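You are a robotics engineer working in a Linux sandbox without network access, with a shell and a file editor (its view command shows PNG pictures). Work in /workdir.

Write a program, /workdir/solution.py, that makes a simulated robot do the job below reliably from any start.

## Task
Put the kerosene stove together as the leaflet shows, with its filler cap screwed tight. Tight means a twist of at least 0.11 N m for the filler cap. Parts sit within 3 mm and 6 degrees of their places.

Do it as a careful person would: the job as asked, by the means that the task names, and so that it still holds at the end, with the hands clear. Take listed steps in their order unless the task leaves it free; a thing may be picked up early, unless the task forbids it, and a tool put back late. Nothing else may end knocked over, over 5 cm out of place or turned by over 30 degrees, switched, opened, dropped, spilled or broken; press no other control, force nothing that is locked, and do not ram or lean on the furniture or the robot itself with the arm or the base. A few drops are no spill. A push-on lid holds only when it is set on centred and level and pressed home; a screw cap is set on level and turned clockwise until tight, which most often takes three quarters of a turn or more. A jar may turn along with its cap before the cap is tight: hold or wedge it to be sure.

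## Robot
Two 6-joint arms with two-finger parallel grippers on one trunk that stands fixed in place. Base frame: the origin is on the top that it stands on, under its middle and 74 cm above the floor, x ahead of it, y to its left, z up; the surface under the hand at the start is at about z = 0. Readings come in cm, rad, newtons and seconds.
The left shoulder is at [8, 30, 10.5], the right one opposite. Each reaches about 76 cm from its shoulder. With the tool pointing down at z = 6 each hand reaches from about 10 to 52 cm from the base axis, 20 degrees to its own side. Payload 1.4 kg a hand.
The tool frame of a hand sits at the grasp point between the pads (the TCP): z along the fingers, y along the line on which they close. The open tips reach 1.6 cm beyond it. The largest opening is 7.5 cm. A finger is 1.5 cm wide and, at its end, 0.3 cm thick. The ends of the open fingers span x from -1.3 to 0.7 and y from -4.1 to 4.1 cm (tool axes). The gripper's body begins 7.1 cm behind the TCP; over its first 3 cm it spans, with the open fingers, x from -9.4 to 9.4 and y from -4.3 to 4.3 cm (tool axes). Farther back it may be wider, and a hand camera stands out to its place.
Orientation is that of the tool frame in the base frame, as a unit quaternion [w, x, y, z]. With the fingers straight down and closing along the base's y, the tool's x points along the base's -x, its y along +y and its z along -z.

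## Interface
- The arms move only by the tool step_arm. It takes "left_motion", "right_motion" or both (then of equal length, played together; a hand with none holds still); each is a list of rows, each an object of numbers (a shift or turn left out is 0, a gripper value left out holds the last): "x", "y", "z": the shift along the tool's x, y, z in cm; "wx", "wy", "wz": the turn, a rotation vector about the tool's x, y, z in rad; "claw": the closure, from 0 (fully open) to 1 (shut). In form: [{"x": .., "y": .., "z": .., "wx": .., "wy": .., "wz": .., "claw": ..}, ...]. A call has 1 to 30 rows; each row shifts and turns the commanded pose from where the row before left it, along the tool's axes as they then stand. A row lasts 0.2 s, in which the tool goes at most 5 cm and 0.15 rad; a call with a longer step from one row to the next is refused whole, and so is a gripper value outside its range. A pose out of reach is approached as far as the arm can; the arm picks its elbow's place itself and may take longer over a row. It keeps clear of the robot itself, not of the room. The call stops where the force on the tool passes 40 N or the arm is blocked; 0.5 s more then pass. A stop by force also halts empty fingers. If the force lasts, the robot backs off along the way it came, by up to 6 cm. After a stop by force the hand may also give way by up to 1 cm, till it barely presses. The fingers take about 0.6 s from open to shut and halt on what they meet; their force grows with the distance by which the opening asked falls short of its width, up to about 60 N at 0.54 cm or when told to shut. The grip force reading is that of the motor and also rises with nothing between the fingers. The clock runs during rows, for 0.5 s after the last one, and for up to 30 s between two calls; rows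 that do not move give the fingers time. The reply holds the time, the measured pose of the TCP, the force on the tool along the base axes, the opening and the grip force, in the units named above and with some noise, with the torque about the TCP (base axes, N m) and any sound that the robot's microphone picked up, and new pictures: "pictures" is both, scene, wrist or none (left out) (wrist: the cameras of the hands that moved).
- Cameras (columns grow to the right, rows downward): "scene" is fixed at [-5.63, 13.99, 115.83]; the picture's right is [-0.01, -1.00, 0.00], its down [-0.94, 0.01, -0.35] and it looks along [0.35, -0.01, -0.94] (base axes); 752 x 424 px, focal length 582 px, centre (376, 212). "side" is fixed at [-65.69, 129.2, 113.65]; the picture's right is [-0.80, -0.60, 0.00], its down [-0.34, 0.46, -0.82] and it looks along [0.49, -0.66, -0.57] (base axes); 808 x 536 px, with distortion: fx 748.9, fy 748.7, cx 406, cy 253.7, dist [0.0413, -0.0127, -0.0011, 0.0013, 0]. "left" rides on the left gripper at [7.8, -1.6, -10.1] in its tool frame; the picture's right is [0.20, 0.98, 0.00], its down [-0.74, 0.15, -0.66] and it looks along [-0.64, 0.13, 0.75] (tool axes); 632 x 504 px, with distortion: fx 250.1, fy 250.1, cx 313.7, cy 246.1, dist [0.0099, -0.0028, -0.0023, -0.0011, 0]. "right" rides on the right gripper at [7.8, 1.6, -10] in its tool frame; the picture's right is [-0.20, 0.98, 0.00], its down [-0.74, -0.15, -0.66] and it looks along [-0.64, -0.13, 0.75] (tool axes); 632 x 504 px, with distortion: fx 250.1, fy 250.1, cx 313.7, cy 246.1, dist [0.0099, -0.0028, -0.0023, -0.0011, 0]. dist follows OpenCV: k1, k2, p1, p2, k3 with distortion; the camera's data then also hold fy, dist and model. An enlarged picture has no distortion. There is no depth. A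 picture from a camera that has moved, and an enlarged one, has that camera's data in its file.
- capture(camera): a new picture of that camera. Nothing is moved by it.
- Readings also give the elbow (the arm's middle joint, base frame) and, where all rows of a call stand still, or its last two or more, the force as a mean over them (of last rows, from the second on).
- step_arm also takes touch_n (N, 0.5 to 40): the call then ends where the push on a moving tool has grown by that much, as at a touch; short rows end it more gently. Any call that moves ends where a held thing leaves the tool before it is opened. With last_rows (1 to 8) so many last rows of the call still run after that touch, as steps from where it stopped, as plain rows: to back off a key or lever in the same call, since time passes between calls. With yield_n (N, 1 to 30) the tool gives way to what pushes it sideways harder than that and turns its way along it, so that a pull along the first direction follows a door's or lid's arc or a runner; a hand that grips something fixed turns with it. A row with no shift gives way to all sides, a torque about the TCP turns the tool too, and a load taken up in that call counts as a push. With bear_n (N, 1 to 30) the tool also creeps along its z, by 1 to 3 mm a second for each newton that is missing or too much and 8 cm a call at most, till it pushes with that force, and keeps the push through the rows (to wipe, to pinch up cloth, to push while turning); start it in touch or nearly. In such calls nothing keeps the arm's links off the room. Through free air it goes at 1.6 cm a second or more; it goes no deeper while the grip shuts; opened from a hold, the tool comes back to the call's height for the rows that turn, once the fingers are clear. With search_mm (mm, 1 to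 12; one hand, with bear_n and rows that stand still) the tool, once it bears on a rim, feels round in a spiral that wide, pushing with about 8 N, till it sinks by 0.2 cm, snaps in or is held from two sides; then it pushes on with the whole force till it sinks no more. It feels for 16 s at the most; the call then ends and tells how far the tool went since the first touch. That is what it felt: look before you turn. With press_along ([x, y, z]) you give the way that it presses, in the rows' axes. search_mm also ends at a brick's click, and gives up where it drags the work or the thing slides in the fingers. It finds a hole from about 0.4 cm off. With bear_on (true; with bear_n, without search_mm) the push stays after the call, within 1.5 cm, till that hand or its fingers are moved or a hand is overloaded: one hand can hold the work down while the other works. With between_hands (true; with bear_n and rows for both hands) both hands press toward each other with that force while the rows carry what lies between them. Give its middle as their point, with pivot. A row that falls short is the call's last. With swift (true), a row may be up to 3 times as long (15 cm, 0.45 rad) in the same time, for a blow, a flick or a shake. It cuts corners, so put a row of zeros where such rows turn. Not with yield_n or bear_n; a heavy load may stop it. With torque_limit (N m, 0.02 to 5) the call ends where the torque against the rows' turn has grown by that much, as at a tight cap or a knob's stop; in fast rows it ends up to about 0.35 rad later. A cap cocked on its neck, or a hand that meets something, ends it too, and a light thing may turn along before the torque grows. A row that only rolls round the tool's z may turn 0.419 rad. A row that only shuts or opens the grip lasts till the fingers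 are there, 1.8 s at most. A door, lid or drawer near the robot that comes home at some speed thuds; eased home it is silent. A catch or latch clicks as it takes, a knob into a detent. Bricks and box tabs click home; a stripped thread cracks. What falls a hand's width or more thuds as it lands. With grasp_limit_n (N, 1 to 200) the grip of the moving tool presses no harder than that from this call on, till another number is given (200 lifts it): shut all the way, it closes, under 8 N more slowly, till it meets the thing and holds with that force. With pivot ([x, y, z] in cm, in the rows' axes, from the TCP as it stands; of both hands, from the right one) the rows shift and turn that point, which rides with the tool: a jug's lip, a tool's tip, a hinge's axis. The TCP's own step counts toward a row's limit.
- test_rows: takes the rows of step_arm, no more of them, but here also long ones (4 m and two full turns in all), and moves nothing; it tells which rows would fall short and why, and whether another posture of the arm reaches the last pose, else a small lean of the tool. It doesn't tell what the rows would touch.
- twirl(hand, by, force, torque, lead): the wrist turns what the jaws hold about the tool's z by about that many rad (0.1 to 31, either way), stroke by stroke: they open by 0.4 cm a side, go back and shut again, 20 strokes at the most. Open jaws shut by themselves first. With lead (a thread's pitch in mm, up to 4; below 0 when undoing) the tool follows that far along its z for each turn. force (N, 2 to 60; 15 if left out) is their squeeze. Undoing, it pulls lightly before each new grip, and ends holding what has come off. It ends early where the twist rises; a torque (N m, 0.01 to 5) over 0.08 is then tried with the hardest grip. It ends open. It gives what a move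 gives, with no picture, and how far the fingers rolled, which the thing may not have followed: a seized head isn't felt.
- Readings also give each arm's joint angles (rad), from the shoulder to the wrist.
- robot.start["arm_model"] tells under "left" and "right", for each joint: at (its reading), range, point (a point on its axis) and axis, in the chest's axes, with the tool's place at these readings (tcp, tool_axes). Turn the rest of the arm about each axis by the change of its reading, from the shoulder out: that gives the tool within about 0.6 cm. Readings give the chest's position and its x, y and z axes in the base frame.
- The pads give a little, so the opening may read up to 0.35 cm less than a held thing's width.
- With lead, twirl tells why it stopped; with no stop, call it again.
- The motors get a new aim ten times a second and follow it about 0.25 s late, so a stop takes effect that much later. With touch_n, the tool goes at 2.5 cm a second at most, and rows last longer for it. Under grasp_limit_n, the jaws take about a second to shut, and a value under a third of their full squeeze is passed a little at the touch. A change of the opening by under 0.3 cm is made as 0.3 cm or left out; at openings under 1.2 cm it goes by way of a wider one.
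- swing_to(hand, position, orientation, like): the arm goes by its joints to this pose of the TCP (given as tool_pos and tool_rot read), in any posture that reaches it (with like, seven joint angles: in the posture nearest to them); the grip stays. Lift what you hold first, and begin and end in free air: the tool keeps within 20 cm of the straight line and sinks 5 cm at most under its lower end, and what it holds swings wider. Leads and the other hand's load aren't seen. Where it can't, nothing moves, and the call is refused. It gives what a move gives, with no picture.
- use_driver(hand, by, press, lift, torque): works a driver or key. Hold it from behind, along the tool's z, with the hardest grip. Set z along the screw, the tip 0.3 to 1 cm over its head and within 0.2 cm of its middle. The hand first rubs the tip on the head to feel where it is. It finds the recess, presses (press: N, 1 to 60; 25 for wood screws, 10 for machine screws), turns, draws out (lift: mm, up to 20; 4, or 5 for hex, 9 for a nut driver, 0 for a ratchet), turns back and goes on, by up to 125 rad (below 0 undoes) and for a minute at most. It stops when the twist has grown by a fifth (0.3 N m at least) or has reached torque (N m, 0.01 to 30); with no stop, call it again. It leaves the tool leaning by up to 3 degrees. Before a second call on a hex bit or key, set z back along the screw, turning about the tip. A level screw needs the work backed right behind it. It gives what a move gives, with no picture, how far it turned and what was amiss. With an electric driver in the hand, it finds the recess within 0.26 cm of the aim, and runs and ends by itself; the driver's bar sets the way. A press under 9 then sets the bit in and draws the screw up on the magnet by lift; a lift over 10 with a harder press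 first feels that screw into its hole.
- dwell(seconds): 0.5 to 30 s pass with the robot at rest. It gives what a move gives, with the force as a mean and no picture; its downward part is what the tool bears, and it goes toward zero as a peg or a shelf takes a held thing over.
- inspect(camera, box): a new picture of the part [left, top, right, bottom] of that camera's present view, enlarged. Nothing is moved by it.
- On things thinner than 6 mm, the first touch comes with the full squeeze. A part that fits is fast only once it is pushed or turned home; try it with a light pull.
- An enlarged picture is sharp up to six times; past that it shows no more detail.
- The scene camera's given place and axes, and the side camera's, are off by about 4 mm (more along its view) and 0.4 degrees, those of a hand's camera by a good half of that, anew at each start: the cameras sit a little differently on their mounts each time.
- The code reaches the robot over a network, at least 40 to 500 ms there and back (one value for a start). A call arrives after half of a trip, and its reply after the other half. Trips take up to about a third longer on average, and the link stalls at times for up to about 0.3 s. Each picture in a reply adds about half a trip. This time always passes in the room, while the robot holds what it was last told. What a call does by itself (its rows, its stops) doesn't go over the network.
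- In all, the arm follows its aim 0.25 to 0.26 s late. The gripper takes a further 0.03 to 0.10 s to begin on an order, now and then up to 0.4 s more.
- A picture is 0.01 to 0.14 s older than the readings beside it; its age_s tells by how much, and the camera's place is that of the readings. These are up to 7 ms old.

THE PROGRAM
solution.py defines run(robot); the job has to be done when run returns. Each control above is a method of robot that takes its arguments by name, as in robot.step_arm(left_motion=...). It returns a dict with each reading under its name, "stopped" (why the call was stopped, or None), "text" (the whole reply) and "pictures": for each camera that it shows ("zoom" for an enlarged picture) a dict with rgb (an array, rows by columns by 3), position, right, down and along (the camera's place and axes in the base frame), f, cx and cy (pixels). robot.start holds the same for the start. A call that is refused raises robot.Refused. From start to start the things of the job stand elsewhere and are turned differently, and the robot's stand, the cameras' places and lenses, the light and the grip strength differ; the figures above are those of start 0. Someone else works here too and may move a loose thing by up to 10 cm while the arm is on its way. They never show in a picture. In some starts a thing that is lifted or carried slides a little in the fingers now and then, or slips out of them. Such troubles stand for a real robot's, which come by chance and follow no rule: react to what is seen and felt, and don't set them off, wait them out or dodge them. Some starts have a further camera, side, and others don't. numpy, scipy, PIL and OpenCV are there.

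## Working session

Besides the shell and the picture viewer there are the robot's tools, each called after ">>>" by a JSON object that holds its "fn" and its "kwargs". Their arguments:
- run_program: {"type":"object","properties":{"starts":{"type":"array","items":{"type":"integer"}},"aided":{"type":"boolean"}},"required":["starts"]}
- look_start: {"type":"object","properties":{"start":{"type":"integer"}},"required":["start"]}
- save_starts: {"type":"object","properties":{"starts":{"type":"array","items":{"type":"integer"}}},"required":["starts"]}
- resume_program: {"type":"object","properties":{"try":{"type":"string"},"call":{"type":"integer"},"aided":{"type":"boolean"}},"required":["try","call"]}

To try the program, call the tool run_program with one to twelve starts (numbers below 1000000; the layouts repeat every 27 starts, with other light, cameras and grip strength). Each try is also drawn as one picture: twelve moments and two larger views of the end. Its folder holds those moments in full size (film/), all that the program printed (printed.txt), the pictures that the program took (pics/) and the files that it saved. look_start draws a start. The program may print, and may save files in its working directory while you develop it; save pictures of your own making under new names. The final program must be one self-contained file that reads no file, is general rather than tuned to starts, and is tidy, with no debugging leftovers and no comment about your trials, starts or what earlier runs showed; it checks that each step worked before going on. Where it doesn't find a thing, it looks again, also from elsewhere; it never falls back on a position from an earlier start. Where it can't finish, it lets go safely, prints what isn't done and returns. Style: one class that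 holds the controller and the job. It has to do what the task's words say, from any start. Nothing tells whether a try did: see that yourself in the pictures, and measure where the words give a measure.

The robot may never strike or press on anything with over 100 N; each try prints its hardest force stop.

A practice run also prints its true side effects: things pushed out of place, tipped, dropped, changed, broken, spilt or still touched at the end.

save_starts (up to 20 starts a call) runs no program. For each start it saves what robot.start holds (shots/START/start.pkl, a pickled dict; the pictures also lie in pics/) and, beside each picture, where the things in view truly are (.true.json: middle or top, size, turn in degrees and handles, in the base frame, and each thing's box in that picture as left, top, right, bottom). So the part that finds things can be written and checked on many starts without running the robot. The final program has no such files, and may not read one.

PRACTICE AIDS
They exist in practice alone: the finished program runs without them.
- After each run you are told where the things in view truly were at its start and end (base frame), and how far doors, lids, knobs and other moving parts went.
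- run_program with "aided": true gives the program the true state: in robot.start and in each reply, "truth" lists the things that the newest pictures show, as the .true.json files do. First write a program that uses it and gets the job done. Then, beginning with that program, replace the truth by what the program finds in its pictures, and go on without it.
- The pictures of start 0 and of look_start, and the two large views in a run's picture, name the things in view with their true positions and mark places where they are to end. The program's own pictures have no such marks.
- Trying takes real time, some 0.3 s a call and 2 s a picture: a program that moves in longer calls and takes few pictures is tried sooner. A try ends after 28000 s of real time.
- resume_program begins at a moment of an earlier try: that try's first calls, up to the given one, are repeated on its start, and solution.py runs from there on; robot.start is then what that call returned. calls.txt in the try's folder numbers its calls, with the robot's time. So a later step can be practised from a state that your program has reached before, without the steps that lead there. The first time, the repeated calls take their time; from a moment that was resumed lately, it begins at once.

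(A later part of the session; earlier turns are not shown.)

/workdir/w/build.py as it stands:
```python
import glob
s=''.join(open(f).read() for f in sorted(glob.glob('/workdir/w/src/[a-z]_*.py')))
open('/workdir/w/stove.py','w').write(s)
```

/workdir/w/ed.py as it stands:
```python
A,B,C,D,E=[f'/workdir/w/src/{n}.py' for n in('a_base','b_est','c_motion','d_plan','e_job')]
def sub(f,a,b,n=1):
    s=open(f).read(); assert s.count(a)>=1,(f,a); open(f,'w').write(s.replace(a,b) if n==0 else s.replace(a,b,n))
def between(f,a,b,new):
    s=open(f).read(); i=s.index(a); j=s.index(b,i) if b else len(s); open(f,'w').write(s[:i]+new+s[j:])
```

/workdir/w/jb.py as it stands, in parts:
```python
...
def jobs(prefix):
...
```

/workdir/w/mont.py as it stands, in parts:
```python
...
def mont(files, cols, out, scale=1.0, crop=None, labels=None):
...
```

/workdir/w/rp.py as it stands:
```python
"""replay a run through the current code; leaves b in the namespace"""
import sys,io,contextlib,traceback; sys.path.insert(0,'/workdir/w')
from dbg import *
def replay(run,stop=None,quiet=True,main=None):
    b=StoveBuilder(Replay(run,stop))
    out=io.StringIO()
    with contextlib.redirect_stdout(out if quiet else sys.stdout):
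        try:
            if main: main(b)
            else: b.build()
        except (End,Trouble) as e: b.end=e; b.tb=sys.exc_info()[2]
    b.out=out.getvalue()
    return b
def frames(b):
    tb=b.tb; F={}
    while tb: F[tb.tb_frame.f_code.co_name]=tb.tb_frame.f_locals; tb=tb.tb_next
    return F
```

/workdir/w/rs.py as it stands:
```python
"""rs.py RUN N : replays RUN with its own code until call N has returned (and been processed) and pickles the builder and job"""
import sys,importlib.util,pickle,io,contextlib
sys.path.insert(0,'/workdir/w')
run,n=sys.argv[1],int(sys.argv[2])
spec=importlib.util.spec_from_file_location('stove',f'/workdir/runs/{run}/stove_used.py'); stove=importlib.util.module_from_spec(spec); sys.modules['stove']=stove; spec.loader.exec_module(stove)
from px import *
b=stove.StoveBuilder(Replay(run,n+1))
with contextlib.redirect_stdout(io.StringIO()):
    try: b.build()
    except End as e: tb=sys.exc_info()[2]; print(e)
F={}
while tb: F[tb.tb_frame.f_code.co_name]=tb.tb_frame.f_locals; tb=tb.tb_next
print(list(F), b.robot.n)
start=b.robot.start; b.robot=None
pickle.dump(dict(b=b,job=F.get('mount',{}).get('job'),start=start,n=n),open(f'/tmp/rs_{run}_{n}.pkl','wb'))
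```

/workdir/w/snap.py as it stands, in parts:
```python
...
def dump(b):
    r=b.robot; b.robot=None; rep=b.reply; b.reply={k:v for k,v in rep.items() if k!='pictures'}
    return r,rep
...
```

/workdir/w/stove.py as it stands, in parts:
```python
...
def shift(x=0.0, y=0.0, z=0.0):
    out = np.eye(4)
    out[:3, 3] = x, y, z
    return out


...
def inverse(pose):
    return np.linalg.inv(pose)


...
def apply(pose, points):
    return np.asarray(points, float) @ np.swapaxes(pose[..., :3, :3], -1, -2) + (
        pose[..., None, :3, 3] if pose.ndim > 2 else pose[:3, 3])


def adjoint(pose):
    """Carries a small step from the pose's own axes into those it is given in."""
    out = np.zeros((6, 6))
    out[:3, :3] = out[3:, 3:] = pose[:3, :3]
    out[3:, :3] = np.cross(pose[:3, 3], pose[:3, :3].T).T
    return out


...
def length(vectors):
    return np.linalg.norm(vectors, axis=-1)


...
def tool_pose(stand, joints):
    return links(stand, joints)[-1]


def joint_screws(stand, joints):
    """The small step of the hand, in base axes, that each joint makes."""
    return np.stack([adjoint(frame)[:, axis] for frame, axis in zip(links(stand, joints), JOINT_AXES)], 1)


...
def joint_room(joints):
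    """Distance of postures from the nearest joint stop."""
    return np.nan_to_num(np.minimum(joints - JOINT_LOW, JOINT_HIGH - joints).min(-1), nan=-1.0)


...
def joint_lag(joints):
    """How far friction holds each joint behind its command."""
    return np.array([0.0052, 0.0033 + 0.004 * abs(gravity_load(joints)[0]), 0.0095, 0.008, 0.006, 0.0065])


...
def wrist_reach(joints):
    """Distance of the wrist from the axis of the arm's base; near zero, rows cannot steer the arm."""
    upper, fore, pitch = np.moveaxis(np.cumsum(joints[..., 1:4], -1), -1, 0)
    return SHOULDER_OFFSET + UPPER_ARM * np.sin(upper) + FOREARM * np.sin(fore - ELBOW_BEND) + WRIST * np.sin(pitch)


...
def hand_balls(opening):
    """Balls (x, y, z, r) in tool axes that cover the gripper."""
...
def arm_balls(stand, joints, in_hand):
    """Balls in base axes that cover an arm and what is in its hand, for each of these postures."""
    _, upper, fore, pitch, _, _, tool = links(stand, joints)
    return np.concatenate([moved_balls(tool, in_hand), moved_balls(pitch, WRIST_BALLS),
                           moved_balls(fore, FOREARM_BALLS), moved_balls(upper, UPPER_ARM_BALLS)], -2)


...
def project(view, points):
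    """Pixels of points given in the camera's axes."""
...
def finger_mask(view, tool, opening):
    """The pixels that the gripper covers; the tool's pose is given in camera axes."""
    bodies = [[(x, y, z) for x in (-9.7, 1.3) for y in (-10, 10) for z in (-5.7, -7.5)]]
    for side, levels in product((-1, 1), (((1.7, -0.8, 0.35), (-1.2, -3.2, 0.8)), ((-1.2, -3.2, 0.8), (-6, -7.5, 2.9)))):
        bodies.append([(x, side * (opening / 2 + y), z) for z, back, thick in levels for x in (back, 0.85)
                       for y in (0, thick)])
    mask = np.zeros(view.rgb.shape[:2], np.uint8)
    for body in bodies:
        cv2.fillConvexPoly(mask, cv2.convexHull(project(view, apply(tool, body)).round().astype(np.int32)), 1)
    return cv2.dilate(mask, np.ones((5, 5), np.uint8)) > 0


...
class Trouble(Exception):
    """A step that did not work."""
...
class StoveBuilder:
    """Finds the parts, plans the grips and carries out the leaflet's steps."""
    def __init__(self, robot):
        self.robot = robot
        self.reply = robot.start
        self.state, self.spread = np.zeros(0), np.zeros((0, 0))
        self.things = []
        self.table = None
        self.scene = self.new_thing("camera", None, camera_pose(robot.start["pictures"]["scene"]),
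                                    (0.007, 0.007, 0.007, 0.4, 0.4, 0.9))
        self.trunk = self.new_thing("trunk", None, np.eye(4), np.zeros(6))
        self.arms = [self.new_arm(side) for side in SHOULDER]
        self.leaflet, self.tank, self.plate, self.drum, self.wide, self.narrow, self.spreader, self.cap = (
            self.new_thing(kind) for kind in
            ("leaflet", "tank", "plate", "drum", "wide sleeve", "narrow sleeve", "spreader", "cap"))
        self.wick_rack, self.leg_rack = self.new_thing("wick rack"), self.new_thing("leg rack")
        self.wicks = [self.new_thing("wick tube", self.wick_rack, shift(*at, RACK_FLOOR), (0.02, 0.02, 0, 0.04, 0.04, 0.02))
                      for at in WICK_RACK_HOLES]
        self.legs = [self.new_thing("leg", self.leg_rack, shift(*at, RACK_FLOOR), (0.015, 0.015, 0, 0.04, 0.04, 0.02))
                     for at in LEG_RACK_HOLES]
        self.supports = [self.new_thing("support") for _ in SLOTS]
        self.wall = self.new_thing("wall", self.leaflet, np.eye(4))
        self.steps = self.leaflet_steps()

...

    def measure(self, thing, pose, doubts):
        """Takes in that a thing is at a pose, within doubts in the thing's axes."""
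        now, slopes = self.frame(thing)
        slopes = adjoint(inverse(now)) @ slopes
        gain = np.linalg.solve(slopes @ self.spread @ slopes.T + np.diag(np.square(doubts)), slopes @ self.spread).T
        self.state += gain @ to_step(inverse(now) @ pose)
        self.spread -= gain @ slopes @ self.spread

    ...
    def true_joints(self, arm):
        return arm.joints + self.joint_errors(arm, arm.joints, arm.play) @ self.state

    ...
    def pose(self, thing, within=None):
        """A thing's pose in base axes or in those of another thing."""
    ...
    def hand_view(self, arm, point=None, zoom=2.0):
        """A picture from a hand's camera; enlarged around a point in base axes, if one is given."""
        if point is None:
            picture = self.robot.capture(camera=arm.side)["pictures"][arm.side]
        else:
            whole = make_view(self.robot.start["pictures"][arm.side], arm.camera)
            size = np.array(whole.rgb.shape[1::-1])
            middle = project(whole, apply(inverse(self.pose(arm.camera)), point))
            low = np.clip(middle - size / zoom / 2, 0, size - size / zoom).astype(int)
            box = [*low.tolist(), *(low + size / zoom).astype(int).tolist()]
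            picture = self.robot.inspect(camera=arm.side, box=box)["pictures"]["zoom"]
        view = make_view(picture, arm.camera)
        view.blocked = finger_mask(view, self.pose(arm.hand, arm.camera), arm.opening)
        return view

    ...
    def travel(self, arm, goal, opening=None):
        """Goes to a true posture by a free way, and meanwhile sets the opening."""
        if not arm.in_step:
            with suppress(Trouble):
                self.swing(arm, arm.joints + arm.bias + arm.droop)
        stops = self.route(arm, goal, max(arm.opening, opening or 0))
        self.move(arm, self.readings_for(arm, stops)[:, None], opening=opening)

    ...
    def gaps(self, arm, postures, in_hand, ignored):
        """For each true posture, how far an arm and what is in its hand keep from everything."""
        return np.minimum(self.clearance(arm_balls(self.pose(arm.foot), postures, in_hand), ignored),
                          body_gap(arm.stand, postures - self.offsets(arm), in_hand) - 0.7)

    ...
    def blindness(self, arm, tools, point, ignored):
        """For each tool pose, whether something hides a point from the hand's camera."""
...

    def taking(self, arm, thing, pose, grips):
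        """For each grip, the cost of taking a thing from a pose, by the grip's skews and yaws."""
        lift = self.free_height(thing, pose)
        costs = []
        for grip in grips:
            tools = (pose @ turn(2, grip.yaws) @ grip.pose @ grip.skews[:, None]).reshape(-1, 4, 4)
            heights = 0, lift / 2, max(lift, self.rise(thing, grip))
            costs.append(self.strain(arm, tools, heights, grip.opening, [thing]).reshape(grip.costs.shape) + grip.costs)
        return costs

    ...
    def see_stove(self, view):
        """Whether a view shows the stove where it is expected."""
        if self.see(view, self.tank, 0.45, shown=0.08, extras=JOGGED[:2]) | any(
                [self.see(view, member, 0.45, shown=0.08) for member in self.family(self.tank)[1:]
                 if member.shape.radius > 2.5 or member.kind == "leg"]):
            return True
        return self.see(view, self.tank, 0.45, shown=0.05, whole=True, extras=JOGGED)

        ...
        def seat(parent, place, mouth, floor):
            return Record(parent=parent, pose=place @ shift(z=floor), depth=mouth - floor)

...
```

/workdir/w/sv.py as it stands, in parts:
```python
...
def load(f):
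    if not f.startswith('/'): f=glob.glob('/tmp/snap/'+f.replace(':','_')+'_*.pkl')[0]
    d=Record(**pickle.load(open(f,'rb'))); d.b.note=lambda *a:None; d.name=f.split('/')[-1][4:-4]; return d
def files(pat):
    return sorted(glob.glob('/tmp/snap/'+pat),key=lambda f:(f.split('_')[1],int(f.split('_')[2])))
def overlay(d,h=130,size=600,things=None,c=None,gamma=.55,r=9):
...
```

View /tmp/m.png

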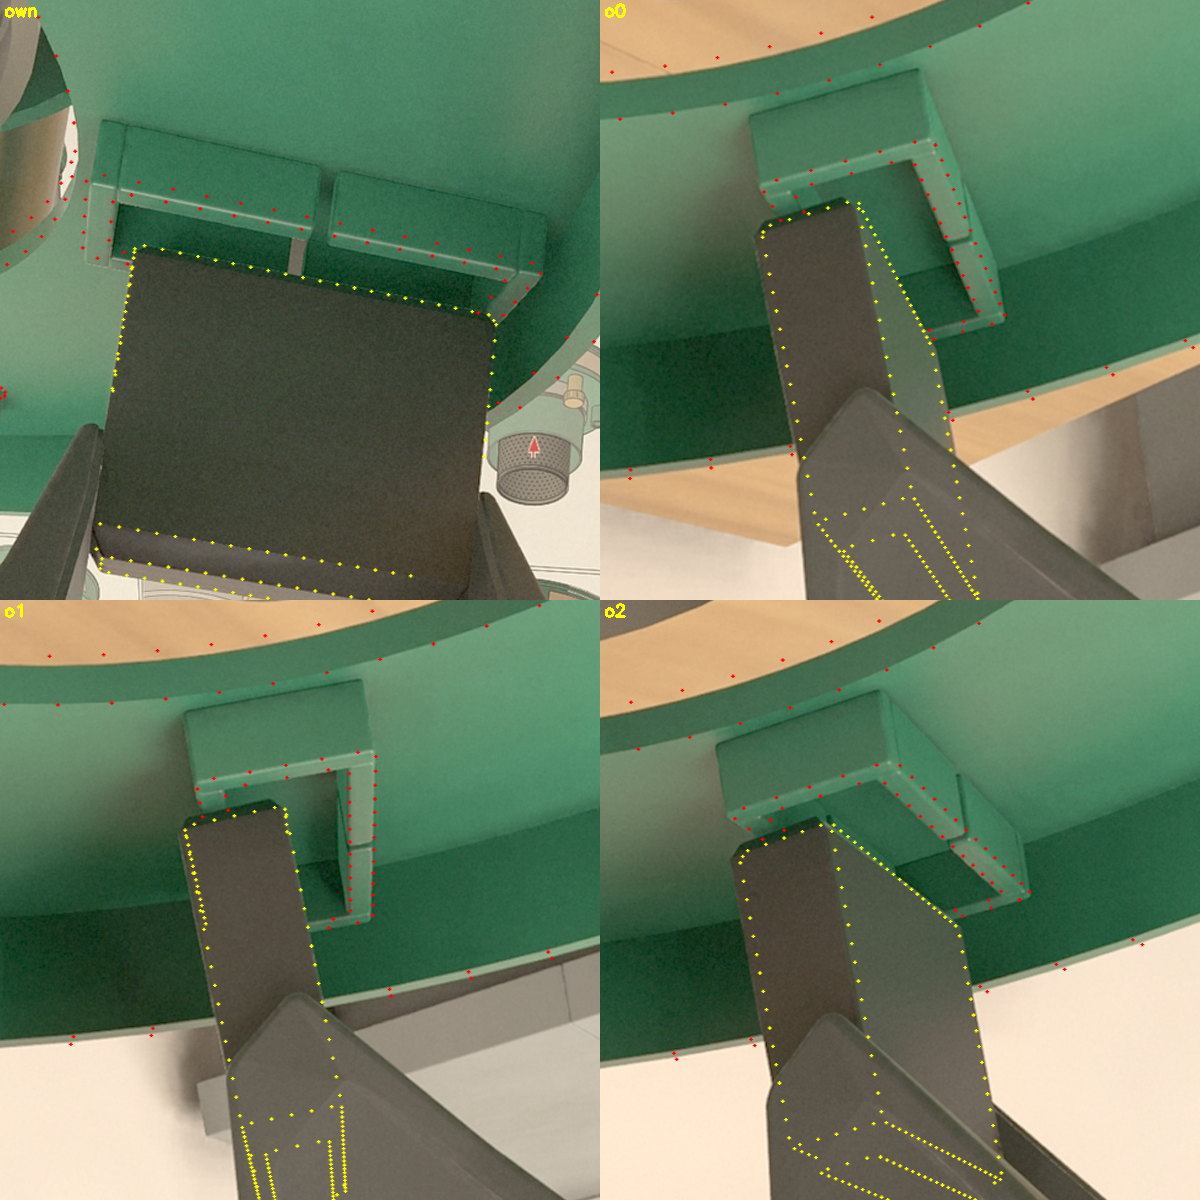

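```bash
cd /workdir/w; cat > t46.py <<'EOF'
from rp import *
run=sys.argv[1]; lo,hi=int(sys.argv[2]),int(sys.argv[3])
om=StoveBuilder.move
def move(b,arm,stretches,*a,**k):
    q0=arm.joints.copy(); c0=arm.command.copy(); goal=np.array(stretches[-1])[-1]
    om(b,arm,stretches,*a,**k)
    n=b.robot.n
    if lo<=n<=hi:
        t=arm.held or arm.hand
        J=(adjoint(shift(*-b.pose(t)[:3,3]))@joint_screws(b.pose(arm.foot),b.true_joints(arm)))[3:]
        f=lambda x:np.round(x*1000).astype(int)
        print(n,'rows',len(b.robot.L[n][1][arm.side+'_motion']),'want',f(goal-q0),'cmd',f(arm.command-c0),'got',f(arm.joints-q0),'lead',f(arm.command-arm.joints-arm.bias-arm.droop),'fr',arm.friction.round(1),file=sys.stderr)
        if n==lo: print(arm.joints,'\n',J.round(0),'lag',f(joint_lag(arm.joints)),'bias',f(arm.bias),'droop',f(arm.droop),file=sys.stderr)
StoveBuilder.move=move
replay(run,hi+1)
EOF
python3 t46.py 014_start14 471 498 2>&1 & python3 t46.py 014_start26 634 645 > /tmp/o2 2>&1; wait; cat /tmp/o2; cat sim.py | head -50
```

```text
471 rows 3 want [   6  -58  163 -117    3   -7] cmd [  12  -73  162 -137    2  -17] got [   3  -59  157 -115    0  -12] lead [  5  -8  12 -11   6  -2] fr [0.8 1.1 1.1 1.3 0.9 0.6]
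[-0.086 -0.192  1.567  1.141  0.216  0.26 ] 
 [[  5.  11. -15. -25.  -3.   3.]
 [ 30.  -1.   1.   2. -20.   6.]
 [  0. -29. -34. -11.   2.  -0.]] lag [ 5  7 10  8  6  6] bias [ 4  2  2 -2  2  2] droop [  0  -3  -6 -10   2   0]
473 rows 1 want [0 6 4 0 0 6] cmd [ 0 22  2  1  0 12] got [-2  3  5 -2  2  3] lead [ 6  9 10 -9  4  5] fr [0.8 1.1 1.1 1.3 0.9 0.7]
474 rows 1 want [ 0  0  0  0 -6  0] cmd [ -1   0   0   0 -16   0] got [ 2  2  0  0 -5  3] lead [ 3  8 10 -9 -6  2] fr [0.8 1.1 1.1 1.3 0.9 0.7]
475 rows 2 want [  0   0  44 -26   0  -5] cmd [  0   0  45 -27   0 -11] got [  2 -14  33 -49   2 -10] lead [ 1 22 22 13 -8  1] fr [0.8 1.1 1.1 1.3 0.9 0.7]
476 rows 1 want [  0   9 -28  21   0   0] cmd [  0  -5 -60  17   1   0] got [  0   9 -24  21   0   0] lead [  1   8 -14  10  -7   1] fr [0.8 1.1 1.1 1.3 0.9 0.7]
478 rows 1 want [ 0  0  0 20  0  7] cmd [ 0  0  3 20  0 10] got [ 0  2 -3 19 -2  9] lead [ 1  7 -8 11 -5  4] fr [0.8 1.1 1.1 1.3 0.9 0.7]
479 rows 1 want [ 0  0  0  3  0 -5] cmd [  0   0   0   3   0 -13] got [-3  0  0  0 -5 -5] lead [ 5  7 -8 12  0 -4] fr [0.8 1.1 1.1 1.4 0.9 0.6]
480 rows 1 want [ 0  0  0  3  0 -7] cmd [ 0  0  0  2  0 -7] got [ 3  2  0  7  0 -3] lead [ 1  5 -8  9  0 -6] fr [0.8 1.1 1.1 1.3 0.9 0.8]
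481 rows 1 want [ 0  0 -5  0  6  0] cmd [ 0  0 -8  0 12  0] got [ 0  0 -9  5  5 -2] lead [ 1  5 -8  3  6 -4] fr [0.8 1.1 1.  1.3 1.  0.8]
482 rows 1 want [0 5 0 0 3 8] cmd [ 0  9  0  0  2 17] got [0 5 0 0 3 3] lead [ 1  8 -8  3  5  7] fr [0.8 1.1 1.  1.3 0.9 0.9]
483 rows 2 want [  0   0  43 -27   0   6] cmd [  0   0  61 -39   0   4] got [  0  -3  23 -40   9   3] lead [ 1 12 30  3 -3  8] fr [0.8 1.1 1.  1.3 0.9 0.9]
484 rows 1 want [  0   8 -29  21   0   0] cmd [  0   5 -68  27   0  -1] got [  2  10 -19  19   0   3] lead [  0   6 -19  12  -3   4] fr [0.8 1.1 1.  1.3 0.9 0.9]
486 rows 1 want [ 0 -7  0  8 -8 -6] cmd [  0 -22   8   7 -10 -16] got [ 2 -5  0 10 -9 -3] lead [ -2  -9 -11   9  -5  -7] fr [0.8 1.2 1.  1.3 0.9 1. ]
487 rows 1 want [0 0 0 0 7 0] cmd [ 0  0  0  0 18  0] got [ 0 -3  0  2  5 -5] lead [ -2  -6 -11   7   6  -2] fr [0.8 1.2 1.  1.3 1.  1. ]
488 rows 1 want [ 0  0  0 -6  0  0] cmd [  0   0   0 -23   0   0] got [-2  0 -2 -7  7  2] lead [ 0 -6 -9 -9 -1 -4] fr [0.8 1.2 1.  1.2 1.  1. ]
489 rows 1 want [  0   0   5   0 -10   0] cmd [  0   0  24   0 -15   0] got [ 2  0  9 -2 -5  0] lead [-2 -6  8 -7 -8 -4] fr [0.8 1.2 1.  1.2 1.1 1. ]
490 rows 1 want [ 0  0  0  0 -2  4] cmd [ 0  0  0  0 -1 14] got [ 0 -2  3 -2 -2  9] lead [-2 -4  4 -6 -7  4] fr [0.8 1.2 1.  1.2 1.1 0.9]
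491 rows 2 want [  0   0  38 -24   0  -5] cmd [  0   0  43 -28   0 -15] got [ -3 -12  26 -44   3  -9] lead [  1   9  21   9 -10  -2] fr [0.8 1.2 1.  1.2 1.1 0.9]
492 rows 1 want [  0   9 -28  21   0   0] cmd [  0   9 -59  21   2   0] got [  2  12 -23  23   0  -3] lead [  0   5 -15   8  -8   2] fr [0.8 1.2 1.  1.2 1.1 0.9]
494 rows 2 want [  0 -11   0  29 -11   0] cmd [  0 -24   6  31  -9   0] got [  0 -16   0  24 -12  -2] lead [ 0 -6 -9 12 -6  3] fr [0.8 1.1 1.  1.3 1.1 0.9]
495 rows 1 want [ 0  0  5  0  0 -2] cmd [  0   0  23   0   0 -11] got [-2  0  7  3 -5 -5] lead [ 1 -6  8  9  0 -2] fr [0.8 1.1 0.9 1.3 1.1 0.9]
496 rows 1 want [ 0  5 -6  0  9  9] cmd [  0  19 -23   0  15  17] got [ 0  5 -3  3  9  7] lead [  1   8 -10   5   6   7] fr [0.8 1.1 1.  1.3 1.1 0.9]
497 rows 1 want [ 0  0 -7  0  0  3] cmd [ 0  0 -6 -1  0  2] got [  2   3 -12   3   2   0] lead [ 0  4 -7  1  4  8] fr [0.8 1.1 0.9 1.3 1.1 1. ]
498 rows 2 want [  0   0  48 -28   0   4] cmd [  0   0  63 -39   0   3] got [  0  -5  30 -47   7   5] lead [ 0 10 27  8 -3  5] fr [0.8 1.1 0.9 1.3 1.1 1. ]
634 rows 3 want [ -4 -37 136 -99 -11  -4] cmd [  -4  -42  138 -118  -24  -16] got [  0 -37 136 -99  -7  -2] lead [ -6  -5   8  -9 -10  -7] fr [0.9 0.7 0.9 1.2 1.3 1. ]
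[-0.384 -0.183  1.51   1.297 -0.115 -0.3  ] 
 [[  9.  10. -13. -25.  -7.   0.]
 [ 25.  -4.   6.  10. -18.   6.]
 [  0. -25. -30.  -8.  -1.  -0.]] lag [ 5  7 10  8  6  6] bias [-4  1 -3  2 -5 -4] droop [ 0 -3 -5 -8 -1  0]
636 rows 2 want [  0   0  48 -26   0   0] cmd [  0   0  49 -26   0   0] got [ -2 -23  40 -42  -7  -3] lead [-4 18 17  6 -2 -4] fr [0.9 0.7 0.9 1.2 1.3 1. ]
637 rows 1 want [  0  11 -29  21   0   0] cmd [  0  -3 -54  23   0   0] got [  0   3 -14  17   0   0] lead [ -3  12 -23  13  -2  -3] fr [0.9 0.7 0.9 1.2 1.3 1. ]
639 rows 1 want [  0   7   0 -10   0  15] cmd [  0   0  13 -32   0  24] got [ 0  2 -2 -9  0 16] lead [ -3   7  -9 -10  -2   6] fr [0.9 0.8 0.9 1.2 1.3 1. ]
640 rows 1 want [0 6 0 0 0 0] cmd [0 5 0 0 0 0] got [ 0  3  0 -3  0 -2] lead [-3  7 -9 -6 -2  8] fr [0.9 0.9 0.9 1.2 1.3 1. ]
641 rows 1 want [0 0 4 0 0 0] cmd [ 0  0 21  0  0  0] got [0 2 2 0 0 5] lead [-3  6 10 -6 -1  2] fr [0.9 0.9 1.  1.2 1.3 1. ]
642 rows 2 want [  0   0  46 -23   0  -6] cmd [  0   0  45 -26   0 -14] got [ -2 -14  26 -35  -2  -9] lead [-2 20 28  2  0 -3] fr [0.9 0.9 1.  1.2 1.3 1. ]
643 rows 1 want [  0  11 -28  21   0   0] cmd [  0  -3 -66  27   0   0] got [  5  14 -24  24   0   2] lead [ -6   3 -13   6   1  -5] fr [0.9 0.9 1.  1.2 1.3 1. ]
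645 rows 1 want [0 0 0 6 0 5] cmd [ 1  0  3 11  0 16] got [0 0 0 5 0 7] lead [ -5   3 -10  10   1   5] fr [0.9 0.9 1.  1.2 1.3 0.9]
"""A stand-in robot for dry runs: ideal joints, blank pictures."""
from dbg import *
class Fake:
    class Refused(Exception): pass
    def __init__(s,b,start):
        s.b=b; s.start=start; s.T={h:tool_pose(shift(*SHOULDER[h]),PARKED[h]) for h in PARKED}; s.w={h:7.5 for h in PARKED}; s.t=0; s.width=1
    def r(s):
        out={'t':s.t,'stopped':None,'text':''}
        for h in s.T:
            q=solve_joints(shift(*SHOULDER[h]),s.T[h]); g=-1 if h=='left' else 1
            out[h+'_joint angles']=[g*q[0],q[1],0,q[2],q[3],g*q[4]+np.pi/2,g*q[5]]; out[h+'_grip_width']=s.w[h]; out[h+'_force']=[0,0,0]; out[h+'_finger_force']=0; out[h+'_wrist_torque']=[0,0,0]
        return out
    def step_arm(s,**k):
        for h in s.T:
            rows=k.get(h+'_motion',[]); assert len(rows)<=30
            if 'torque_limit' in k and rows:
                s.n=getattr(s,'n',0)+1
                if s.n>2: return dict(s.r(),stopped='the torque grew')
            for r in rows:
                st=np.array([r.get(x,0) for x in ('wx','wy','wz','x','y','z')],float); assert length(st[:3])<=.15 and length(st[3:])<=5
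                s.T[h]=s.T[h]@to_pose(st); s.t+=.2
                if 'claw' in r: s.w[h]=7.5*(1-r['claw']) if r['claw']<1 else s.width
        s.t+=.8; return s.r()
    def swing_to(s,hand,position,orientation,like=None):
        s.T[hand]=read_tool({hand+'_tool_pos':position,hand+'_tool_rot':orientation},hand); return s.r()
    def twirl(s,**k): return s.r()
    def capture(s,camera): return {'pictures':{camera:s.start['pictures'][camera]}}
    def inspect(s,camera,box): return {'pictures':{'zoom':s.start['pictures'][camera]}}
```

```bash
cd /workdir/w; cat > t47.py <<'EOF'
from sv import *
fs=files('*wick.pkl'); ims=[]; labs=[]; seen=set()
for f in fs:
    s=f.split('_')[1]
    if s in seen: continue
    d=load(f); b=d.b
    if d.view.focal[0]<300: continue
    seen.add(s)
    c=project(d.view,apply(b.pose(d.job.thing,d.view.camera),(0,0,2.2)))
    ims.append(overlay(d,125,400,[(d.job.thing,(0,0,255))],c,0.8,5)); labs.append(d.name)
mont(ims,4,'/tmp/m.png',labels=labs)
EOF
python3 t47.py
```

```text
(no output)
```

View /tmp/m.png

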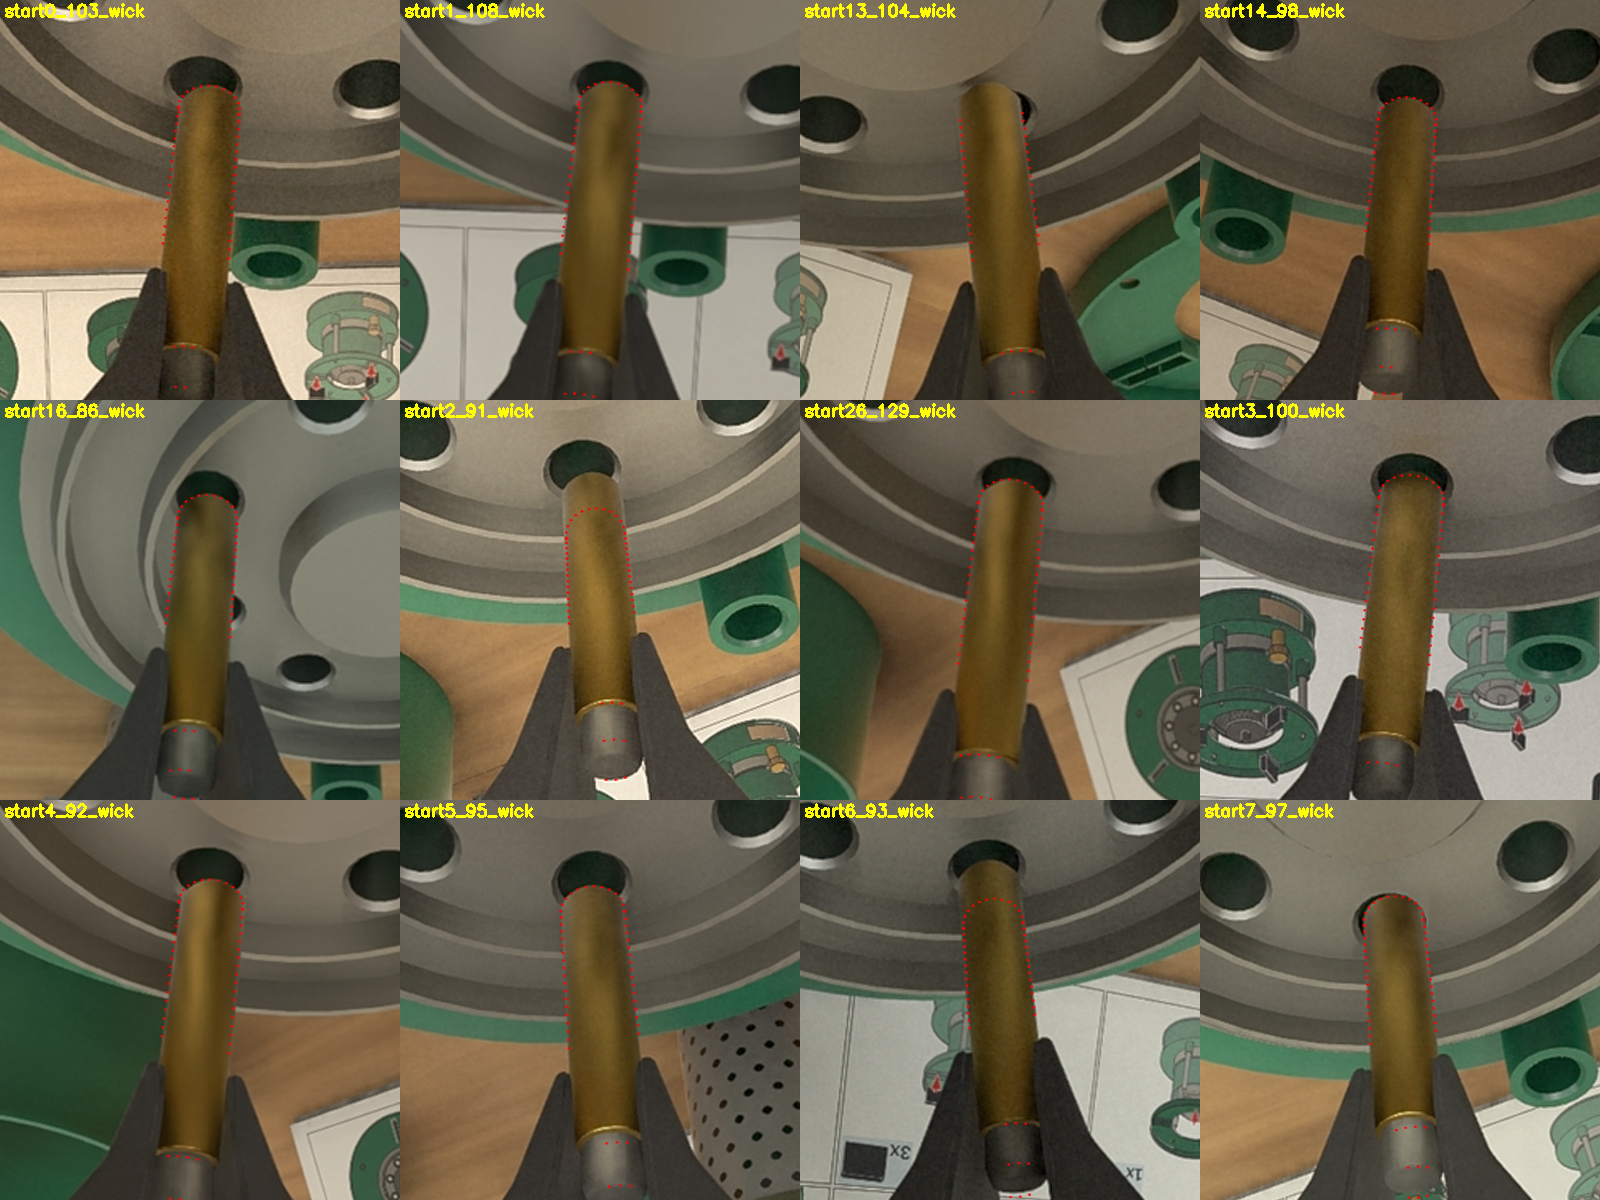

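```bash
cd /workdir/w; python3 - <<'EOF'
from jb import *
for j in jobs('014'):
    if j['kind']!='wick tube' and j['held']:
        h=j['held'][0]
        if h[2]>0 or abs(h[3][3:]).max()>2.2 or abs(h[3][:3]).max()>.35: print(j['s'],j['n'],j['kind'],j['tilt'],j['w'],h[1],h[2],h[3],np.round(j['dips']))
print()
for j in jobs('014'):
    if j['kind']=='wick tube' and j['held'] and j['s'] in('13','26','16','7','1','4'):
        print(j['s'],j['n'],j['tilt'],*[f'{h[0]} {h[1]} {h[2]} {h[3][[0,1,3,4,5]].round(1)}' for h in j['held'][:2] if h[2]],np.round(j['dips']))
EOF
grep -h "TEXT" ../runs/014_start*/log.txt | cut -d' ' -f2- | sed 's/[0-9.]\+/N/g' | cut -c1-170 | sort | uniq -c | sort -rn | head -20
```

```text
0 251 drum 0.85 0.3 0.87 0 [ 0.03 -0.09  1.01 -3.43  7.42  1.47] [-2.]
0 273 wide sleeve 0.85 0.3 0.76 0 [-0.07  0.09  0.91 -8.03  0.37 -0.3 ] [-3.]
0 331 leg 0.85 1.4 0.85 0 [-0.2   0.03 -0.01 -0.53 -2.86  0.2 ] []
1 267 drum 0.65 0.3 0.8 0 [ 0.17 -0.29  0.5   0.42  4.54  4.03] [-1.]
1 284 wide sleeve 0.5 0.3 0.79 0 [-0.01  0.07 -0.47 -2.88 -1.58 -3.15] [-2.]
1 305 wide sleeve 0.65 0.3 0.82 0 [-0.1   0.32 -0.87 -2.63  4.68  1.06] [-1.]
1 325 narrow sleeve 0.65 5.64 0.76 0 [ 0.24 -0.01 -0.01  0.27  3.08  0.16] [-2.]
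3 271 drum 0.85 0.3 0.82 0 [ 0.12 -0.11  0.27  0.51  2.8   2.15] [-3.]
3 290 wide sleeve 0.85 0.3 0.7 0 [ 0.06  0.09 -0.72 -3.17  4.49  2.19] []
4 265 drum 0.5 0.3 0.75 0 [ 0.03 -0.22  0.29  1.56  2.49  1.38] [-0.]
4 283 wide sleeve 0.85 0.3 0.82 0 [ 0.03 -0.1   0.72 -4.33  1.48  1.79] [-1.]
4 359 leg 0.5 1.4 0.87 0 [-0.1  -0.21 -0.05  2.79 -1.48 -0.23] [1.]
5 241 drum 0.5 0.3 0.83 0 [-0.2   0.05 -0.38 -3.23 -1.56  2.29] [-1.]
5 258 wide sleeve 0.65 0.3 0.79 0 [ 0.03 -0.02 -0.53 -1.75  2.56 -0.32] [-1.]
5 275 narrow sleeve 0.65 5.64 0.79 0 [-0.02  0.13 -0.05 -1.61 -0.35 -2.46] [-0.]
6 479 drum 0.5 0.3 0.84 0 [-0.   -0.   -0.45 -1.84 -3.14 -0.48] [-10. -10.  -9. -11. -10. -10.]
6 568 wide sleeve 0.85 0.3 0.81 0 [-0.06  0.07  0.64 -4.09  1.86 -0.92] [-3.]
7 265 drum 0.5 0.3 0.9 0 [-0.06  0.03 -0.4  -3.16  0.44  0.91] [0.]
7 285 wide sleeve 0.85 0.3 0.8 0 [ 0.24 -0.04 -0.87 -3.71  6.24  0.01] [-2.]
7 393 leg 0.65 1.4 0.89 0 [-0.06 -0.21  0.    2.92 -0.88  0.  ] []
13 307 drum 0.65 0.3 0.87 0 [-0.27 -0.07 -0.49 -3.43 -2.74  3.59] []
13 340 wide sleeve 0.85 0.3 0.78 0 [-0.52 -0.4   0.94 -1.1  -0.49 -0.2 ] [-1.]
13 498 plate 0.85 5.95 0.64 0 [ 0.55 -0.33  0.07  1.33  0.09 -6.4 ] [-3.]
13 560 support 0.85 1.12 0.81 1 [ 0.06 -0.13 -0.11  1.26  0.35  3.72] [-9. -8. -9. -1.]
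14 254 drum 0.65 0.3 0.89 0 [-0.2   0.13 -0.6  -5.25  1.02  1.16] []
14 306 wide sleeve 0.85 0.3 0.85 0 [-0.05 -0.08  0.71 -4.61 -1.    0.87] [-0.]
14 362 leg 0.5 1.4 0.73 0 [-0.04 -0.23 -0.01  3.33 -0.69  0.34] [-8.  1.]
14 387 leg 0.5 1.4 0.92 0 [-0.04 -0.23 -0.01  3.27 -0.71 -0.07] [-1.]
16 271 drum 0.85 0.3 0.76 0 [-0.4  -0.43  0.49  0.31  0.31  0.08] [-1.]
16 287 wide sleeve 0.85 0.3 0.77 0 [-0.18 -0.45 -0.79 -0.64  0.38  0.37] []
16 318 narrow sleeve 0.85 5.64 0.85 0 [-0.03  0.45 -0.04 -3.85  0.09 -1.18] [-4.]
16 418 support 0.85 1.12 0.88 1 [-0.01  0.43  0.09 -1.97 -0.17 -2.46] [-7. -8. -9. -6. -9. -6.]
26 358 drum 0.65 0.3 0.76 0 [-0.01  0.15  0.69 -2.07  5.38 -1.85] [-9. -9. -0.]
26 401 wide sleeve 0.35 0.3 0.77 0 [ 0.19 -0.1   0.56 -2.37  2.8   1.57] [-2.]
26 422 wide sleeve 0.65 0.3 0.83 0 [-0.08  0.3  -0.95 -2.17  5.87  1.79] [-1.]
26 577 plate 0.65 5.95 0.64 1 [-0.62 -0.05 -0.24  3.53 -0.01 -7.89] [-6.  0.]
26 601 support 0.85 1.12 0.81 1 [-0.03  0.27 -0.02  3.3  -0.29 -2.25] [-1.]

1 94 0.5 108 0.66 1 [-0.1  0.1 -0.6 -1.3 -1.5] [-2.]
1 116 0.5 127 0.68 1 [-0.1  0.  -0.9 -1.  -1.9] [-6. -5.]
1 138 0.35 [-2.]
1 158 0.35 [-1.]
1 178 0.5 189 0.79 1 [-0.3  0.2 -2.2 -2.9  0.6] [-7. -3.]
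1 210 0.35 [-1.]
1 230 0.5 [1.]
1 247 0.65 [-1.]
4 80 0.5 [-6. -7. -1.]
4 115 0.65 130 0.75 1 [-0.1  0.3 -2.2 -0.6 -2. ] [-5.]
4 137 0.5 149 0.64 1 [-0.1  0.4 -3.  -0.6 -3.5] [-4.]
4 160 0.35 [-4.]
4 183 0.5 [-4.]
4 205 0.5 215 0.62 1 [-0.1  0.4 -2.7 -1.1 -2.4] [-5.]
4 224 0.65 237 0.7 2 [ 0.   0.8 -2.1 -0.  -2.3] [-3.]
4 244 0.85 [-4.]
7 85 0.35 95 0.78 1 [-0.1  0.8 -7.  -1.  -0.4] [-7. -7. -1.]
7 117 0.5 [1.]
7 138 0.35 [-1.]
7 160 0.2 [-1.]
7 181 0.35 [-0.]
7 199 0.35 212 0.78 1 [-0.1  0.2 -0.7 -0.  -2.2] [1.]
7 225 0.35 237 0.68 1 [-0.1  0.2 -1.8 -0.4 -1.2] [-2.]
7 247 0.5 [-1.]
13 91 0.5 104 0.68 1 [-0.1  0.2 -2.  -1.1 -1.8] [-6. -4.]
13 121 0.5 131 0.83 1 [ 0.   0.1 -2.5 -1.   0.8] [-7. -1.]
13 150 0.5 [-7. -0.]
13 176 0.5 [2.]
13 196 0.35 [-8. -3.]
13 225 0.35 236 0.79 1 [ 0.3 -0.1 -1.7  0.2 -1.7] [-6. -6. -3.]
13 265 0.35 [3.]
13 288 0.35 [-5.]
16 74 0.35 [-1.]
16 91 0.5 100 0.89 2 [ -0.3   1.6 -10.2  -1.9  -5.9] [-0.]
16 124 0.35 137 0.61 1 [-0.   0.3  0.2 -0.1  0.1] [-0.]
16 143 0.35 [-1.]
16 160 0.35 171 0.72 1 [-0.  -0.3 -0.7 -0.5 -1.3] [-2.]
16 181 0.35 193 0.74 2 [ 0.  -0.5 -2.5 -0.5 -3.4] [-5.]
26 113 0.5 129 0.66 1 [-0.   0.4 -1.8 -0.4 -2.2] [-6. -6. -1.]
26 148 0.5 [-2.]
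26 169 0.5 182 0.68 1 [-0.4  1.3 -7.1 -2.7  0.2] [-5.]
26 225 0.85 [-1.]
26 243 0.65 [-2.]
26 261 0.5 274 0.73 1 [ 0.   0.  -1.6  0.4  2.2] [-6. -3.]
26 292 0.65 302 0.75 1 [-0.  -0.  -0.6 -0.7 -0.2] 304 0.73 1 [-0.2  0.3 -1.1 -0.8 -1.2] [-5.]
26 315 0.85 324 0.81 1 [-0.3  0.5 -2.8 -2.  -0.5] [-3.]
26 332 0.65 [-2.]
     21 TEXT step_arm stopped in row N (left hand): the torque grew by the amount asked; the commanded pose is now the measured one
     20 TEXT step_arm stopped in row N (right hand): the torque grew by the amount asked; the commanded pose is now the measured one
      3 TEXT step_arm left hand out of reach, approached as far as the arm can: row N (row N: the arm would meet the robot's body; short by N cm and N rad)
      2 TEXT step_arm stopped in row N (left hand): the held thing left the tool; the commanded pose is now the measured one
```

```bash
cd /workdir/w; python3 -c "
import json,glob
t=json.load(open(glob.glob('/workdir/shots/0/pics/*scene.true.json')[0]))
for x in (t if isinstance(t,list) else t.get('things',t)): print({k:v for k,v in x.items() if k!='box'})
" | cut -c1-170 | awk 'NR<4||NR>9'
python3 rs.py 014_start2 91
cp -r src src_014
python3 - <<'EOF'
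from ed import *
sub(D,'''    def taking(self''','''    def viewpoint(self, arm, point, eyes=(), ignored=()):
        """A posture from which a free hand's camera sees a point well, and otherwise than from these places."""
        stand, other = self.pose(arm.foot), self.other(arm)
        pan = np.arctan2(*(point - stand[:3, 3])[1::-1])
        postures = self.random.uniform((pan - 1.2, -1.2, 0.7, -0.6, -1.2, -1.8), (pan + 1.2, 1.0, 2.6, 1.4, 1.2, 1.8), (40000, 6))
        cameras = tool_pose(stand, postures) @ self.pose(arm.camera, arm.hand)
        x, y, z = apply(inverse(cameras), point[None])[:, 0].T
        fit = (abs(x) < 0.7 * z) & (abs(y + 0.55 * z) < 0.2 * z) & (wrist_reach(postures) > 9) & (joint_room(postures) > 0.15)
        postures, rays = postures[fit], cameras[fit, :3, 3] - point
        far = length(rays)
        rays /= far[:, None]
        costs = 0.06 * abs(far - 25) + 6 * (rays[:, 2] - 0.6) ** 2 + 0.3 * length(postures - self.true_joints(arm))
        costs += sum(4 * np.exp(6 * (rays @ (eye - point) / length(eye - point) - 1)) for eye in eyes)
        balls = arm_balls(self.pose(other.foot), self.true_joints(other), hand_balls(other.opening)) - (*point, 0)
        along = np.clip(rays @ balls[:, :3].T, 0, far[:, None])[..., None] * rays[:, None]
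        costs += 6 * ((length(along - balls[:, :3]) - balls[:, 3]).min(1) < 0.6)
        costs += 6 * self.blindness(arm, tool_pose(stand, postures), point, ignored)
        for batch in np.array_split(costs.argsort(), len(costs) // 200 + 1):
            clear = batch[self.gaps(arm, postures[batch], hand_balls(arm.opening), [arm.body]) > 2.2] if len(batch) else ()
            if len(clear):
                return postures[clear[0]]
        raise Trouble(f"the {arm.side} hand finds no place to look from")

    def taking(self''')
sub(B,'''    def measure(self''','''    def other(self, arm):
        return self.arms[arm is self.arms[0]]

    def measure(self''')
sub(B,'''        self.table = None
''','''        self.table = None
        self.random = np.random.default_rng(0)
''')
sub(B,'''        view.blocked = finger_mask(view, self.pose(arm.hand, arm.camera), arm.opening)
''','''        view.blocked = np.logical_or(*(finger_mask(view, self.pose(one.hand, arm.camera), one.opening) for one in self.arms))
''')
sub(A,'''    for body in bodies:
        cv2.fillConvexPoly(mask, cv2.convexHull(project(view, apply(tool, body)).round().astype(np.int32)), 1)
''','''    for body in (apply(tool, body) for body in bodies):
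        if (body[:, 2] > 0.1 * length(body)).all():
            cv2.fillConvexPoly(mask, cv2.convexHull(project(view, body).round().astype(np.int32)), 1)
''')
EOF
python3 build.py
cat > exp.py <<'EOF'
from stove import *
import pickle,time
STATE='/tmp/rs_014_start2_91.pkl'
def keep(b,job,view,name):
    r=b.robot; b.robot=None; pickle.dump(dict(b=b,job=job,view=view,n=r.n),open(name,'wb')); b.robot=r
def go(b,job):
    b.random=np.random.default_rng(0)
    arm=job.arm; other=b.other(arm)
    p=apply(b.pose(job.seat.parent)@job.target,(0,0,job.seat.depth+0.5))
    keep(b,job,b.hand_view(arm,apply(b.pose(job.thing),(0,0,5.6)),6),'own_top.pkl'); keep(b,job,b.hand_view(arm,p,6),'own_tip.pkl')
    eyes=[b.pose(arm.camera)[:3,3]]
    for k in range(3):
        t=time.process_time(); q=b.viewpoint(other,p,eyes,[job.thing]); print('cpu',time.process_time()-t,q)
        b.travel(other,q); v=b.hand_view(other); b.see_stove(v); eyes.append(b.pose(other.camera)[:3,3]); print(eyes[-1]-p,eyes[0]-p)
        keep(b,job,v,f'whole{k}.pkl')
        keep(b,job,b.hand_view(other,p+(0,0,2.5),6),f'other{k}.pkl')
EOF
python3 - <<'EOF'
from sv import *
d=load('014_start2:91'); b=d.b; b.random=np.random.default_rng(0); arm=d.job.arm; job=d.job
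p=apply(b.pose(job.seat.parent)@job.target,(0,0,job.seat.depth+0.5))
t=time.time(); print(b.viewpoint(b.other(arm),p,[b.pose(arm.camera)[:3,3]],[job.thing]),time.time()-t)
for a in b.arms:
  for o in (0.3,7.5):
    tool=b.pose(a.hand,a.camera)
    for body in [[(x, y, z) for x in (-9.7, 1.3) for y in (-10, 10) for z in (-5.7, -7.5)]]:
        P=apply(tool,body); print((P[:,2]/length(P)).min())
EOF
```

```text
{'name': 'stove tank', 'centre': [35.1, 16.1, 5.2], 'size': [24.0, 24.0, 10.4], 'yaw': -97.0, 'tilt': 0, 'foot_top_z': [0.0, 10.4]}
{'name': 'wick tube', 'centre': [28.8, -7.3, 4.0], 'size': [1.2, 1.2, 6.3], 'yaw': -88.0, 'tilt': 0, 'foot_top_z': [0.8, 7.1]}
{'name': 'wick tube', 'centre': [28.9, -10.9, 4.0], 'size': [1.2, 1.2, 6.3], 'yaw': -88.0, 'tilt': 0, 'foot_top_z': [0.8, 7.1]}
{'name': 'draught drum', 'centre': [47.6, -9.3, 3.9], 'size': [15.6, 15.6, 7.8], 'yaw': -84.0, 'tilt': 0, 'foot_top_z': [0.0, 7.8]}
{'name': 'wide burner sleeve', 'centre': [41.6, -31.3, 4.9], 'size': [11.9, 11.9, 9.8], 'yaw': 95.0, 'tilt': 0, 'foot_top_z': [0.0, 9.8]}
{'name': 'narrow burner sleeve', 'centre': [8.7, 6.6, 5.7], 'size': [5.7, 5.7, 11.4], 'yaw': 82.0, 'tilt': 0, 'foot_top_z': [0.0, 11.4]}
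{'name': 'flame spreader', 'centre': [11.9, -5.7, 1.5], 'size': [7.2, 7.2, 3.0], 'yaw': 69.0, 'tilt': 0, 'foot_top_z': [0.0, 3.0]}
{'name': 'stove leg', 'centre': [18.1, 44.5, 8.3], 'size': [1.4, 1.4, 14.9], 'yaw': -66.0, 'tilt': 0, 'foot_top_z': [0.8, 15.7]}
{'name': 'stove leg', 'centre': [19.7, 40.8, 8.3], 'size': [1.4, 1.4, 14.9], 'yaw': -66.0, 'tilt': 0, 'foot_top_z': [0.8, 15.7]}
{'name': 'stove leg', 'centre': [21.4, 37.2, 8.3], 'size': [1.4, 1.4, 14.9], 'yaw': -66.0, 'tilt': 0, 'foot_top_z': [0.8, 15.7]}
['<module>', 'build', 'mount', 'set_in', 'settle', 'nudge', 'move', 'order', 'f'] 92
[-0.88   0.506  1.277  0.397  0.485  1.364] 0.07260584831237793
0.462369849553996
0.462369849553996
0.4515933176824698
0.4515933176824698
```

>>> {"fn": "resume_program", "kwargs": {"try": "014_start2", "call": 91}}

```text
start 2: the program ran to its end; ended at 234 s after 13 calls; force stops 0; side effects: stove wick2 is still touched; picture: runs/016_start2/film.png
truly, at the start (base frame, cm): stove tank middle [36.0, -24.4, 5.2], turned -95.0 degrees; wick tube middle [26.5, -47.2, 4.0], turned -94.0 degrees; wick tube middle [26.2, -50.8, 4.0], turned -94.0 degrees; wick tube middle [26.0, -54.4, 4.0], turned -94.0 degrees; wick tube middle [25.8, -57.9, 4.0], turned -94.0 degrees; wick tube middle [30.8, -47.4, 4.0], turned -94.0 degrees; wick tube middle [30.6, -51.0, 4.0], turned -94.0 degrees; wick tube middle [30.4, -54.6, 4.0], turned -94.0 degrees; wick tube middle [30.2, -58.2, 4.0], turned -94.0 degrees; draught drum middle [50.2, -49.1, 3.9], turned 173.0 degrees; wide burner sleeve middle [20.8, -70.9, 4.9], turned 159.0 degrees; narrow burner sleeve middle [34.7, -75.7, 5.7], turned -46.0 degrees; flame spreader middle [9.5, -48.0, 1.5],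 turned -44.0 degrees; stove leg middle [21.7, 5.4, 8.3], turned -87.0 degrees; stove leg middle [21.9, 1.4, 8.3], turned -87.0 degrees; stove leg middle [22.1, -2.6, 8.3], turned -87.0 degrees
truly, at the end (base frame, cm): stove tank middle [36.0, -24.4, 5.2], turned -95.0 degrees; wick tube middle [26.5, -47.1, 4.0], turned -94.0 degrees; wick tube middle [26.2, -50.7, 4.0], turned -94.0 degrees; wick tube middle [39.9, -26.3, 12.5], turned -34.0 degrees; wick tube middle [25.8, -57.9, 4.0], turned -94.0 degrees; wick tube middle [30.9, -47.4, 4.0], turned -94.0 degrees; wick tube middle [30.6, -51.0, 4.0], turned -94.0 degrees; wick tube middle [30.4, -54.6, 4.0], turned -94.0 degrees; wick tube middle [30.1, -58.2, 4.0], turned -94.0 degrees; draught drum middle [50.2, -49.1, 3.9], turned 173.0 degrees; wide burner sleeve middle [20.8, -70.9, 4.9], turned 159.0 degrees; narrow burner sleeve middle [34.7, -75.7, 5.7], turned -46.0 degrees; flame spreader middle [9.5, -48.0, 1.5], turned -44.0 degrees; stove leg middle [21.7, 5.4, 8.3], turned -87.0 degrees; stove leg middle [21.9, 1.4, 8.3], turned -87.0 degrees; stove leg middle [22.1, -2.6, 8.3], turned -87.0 degrees
```

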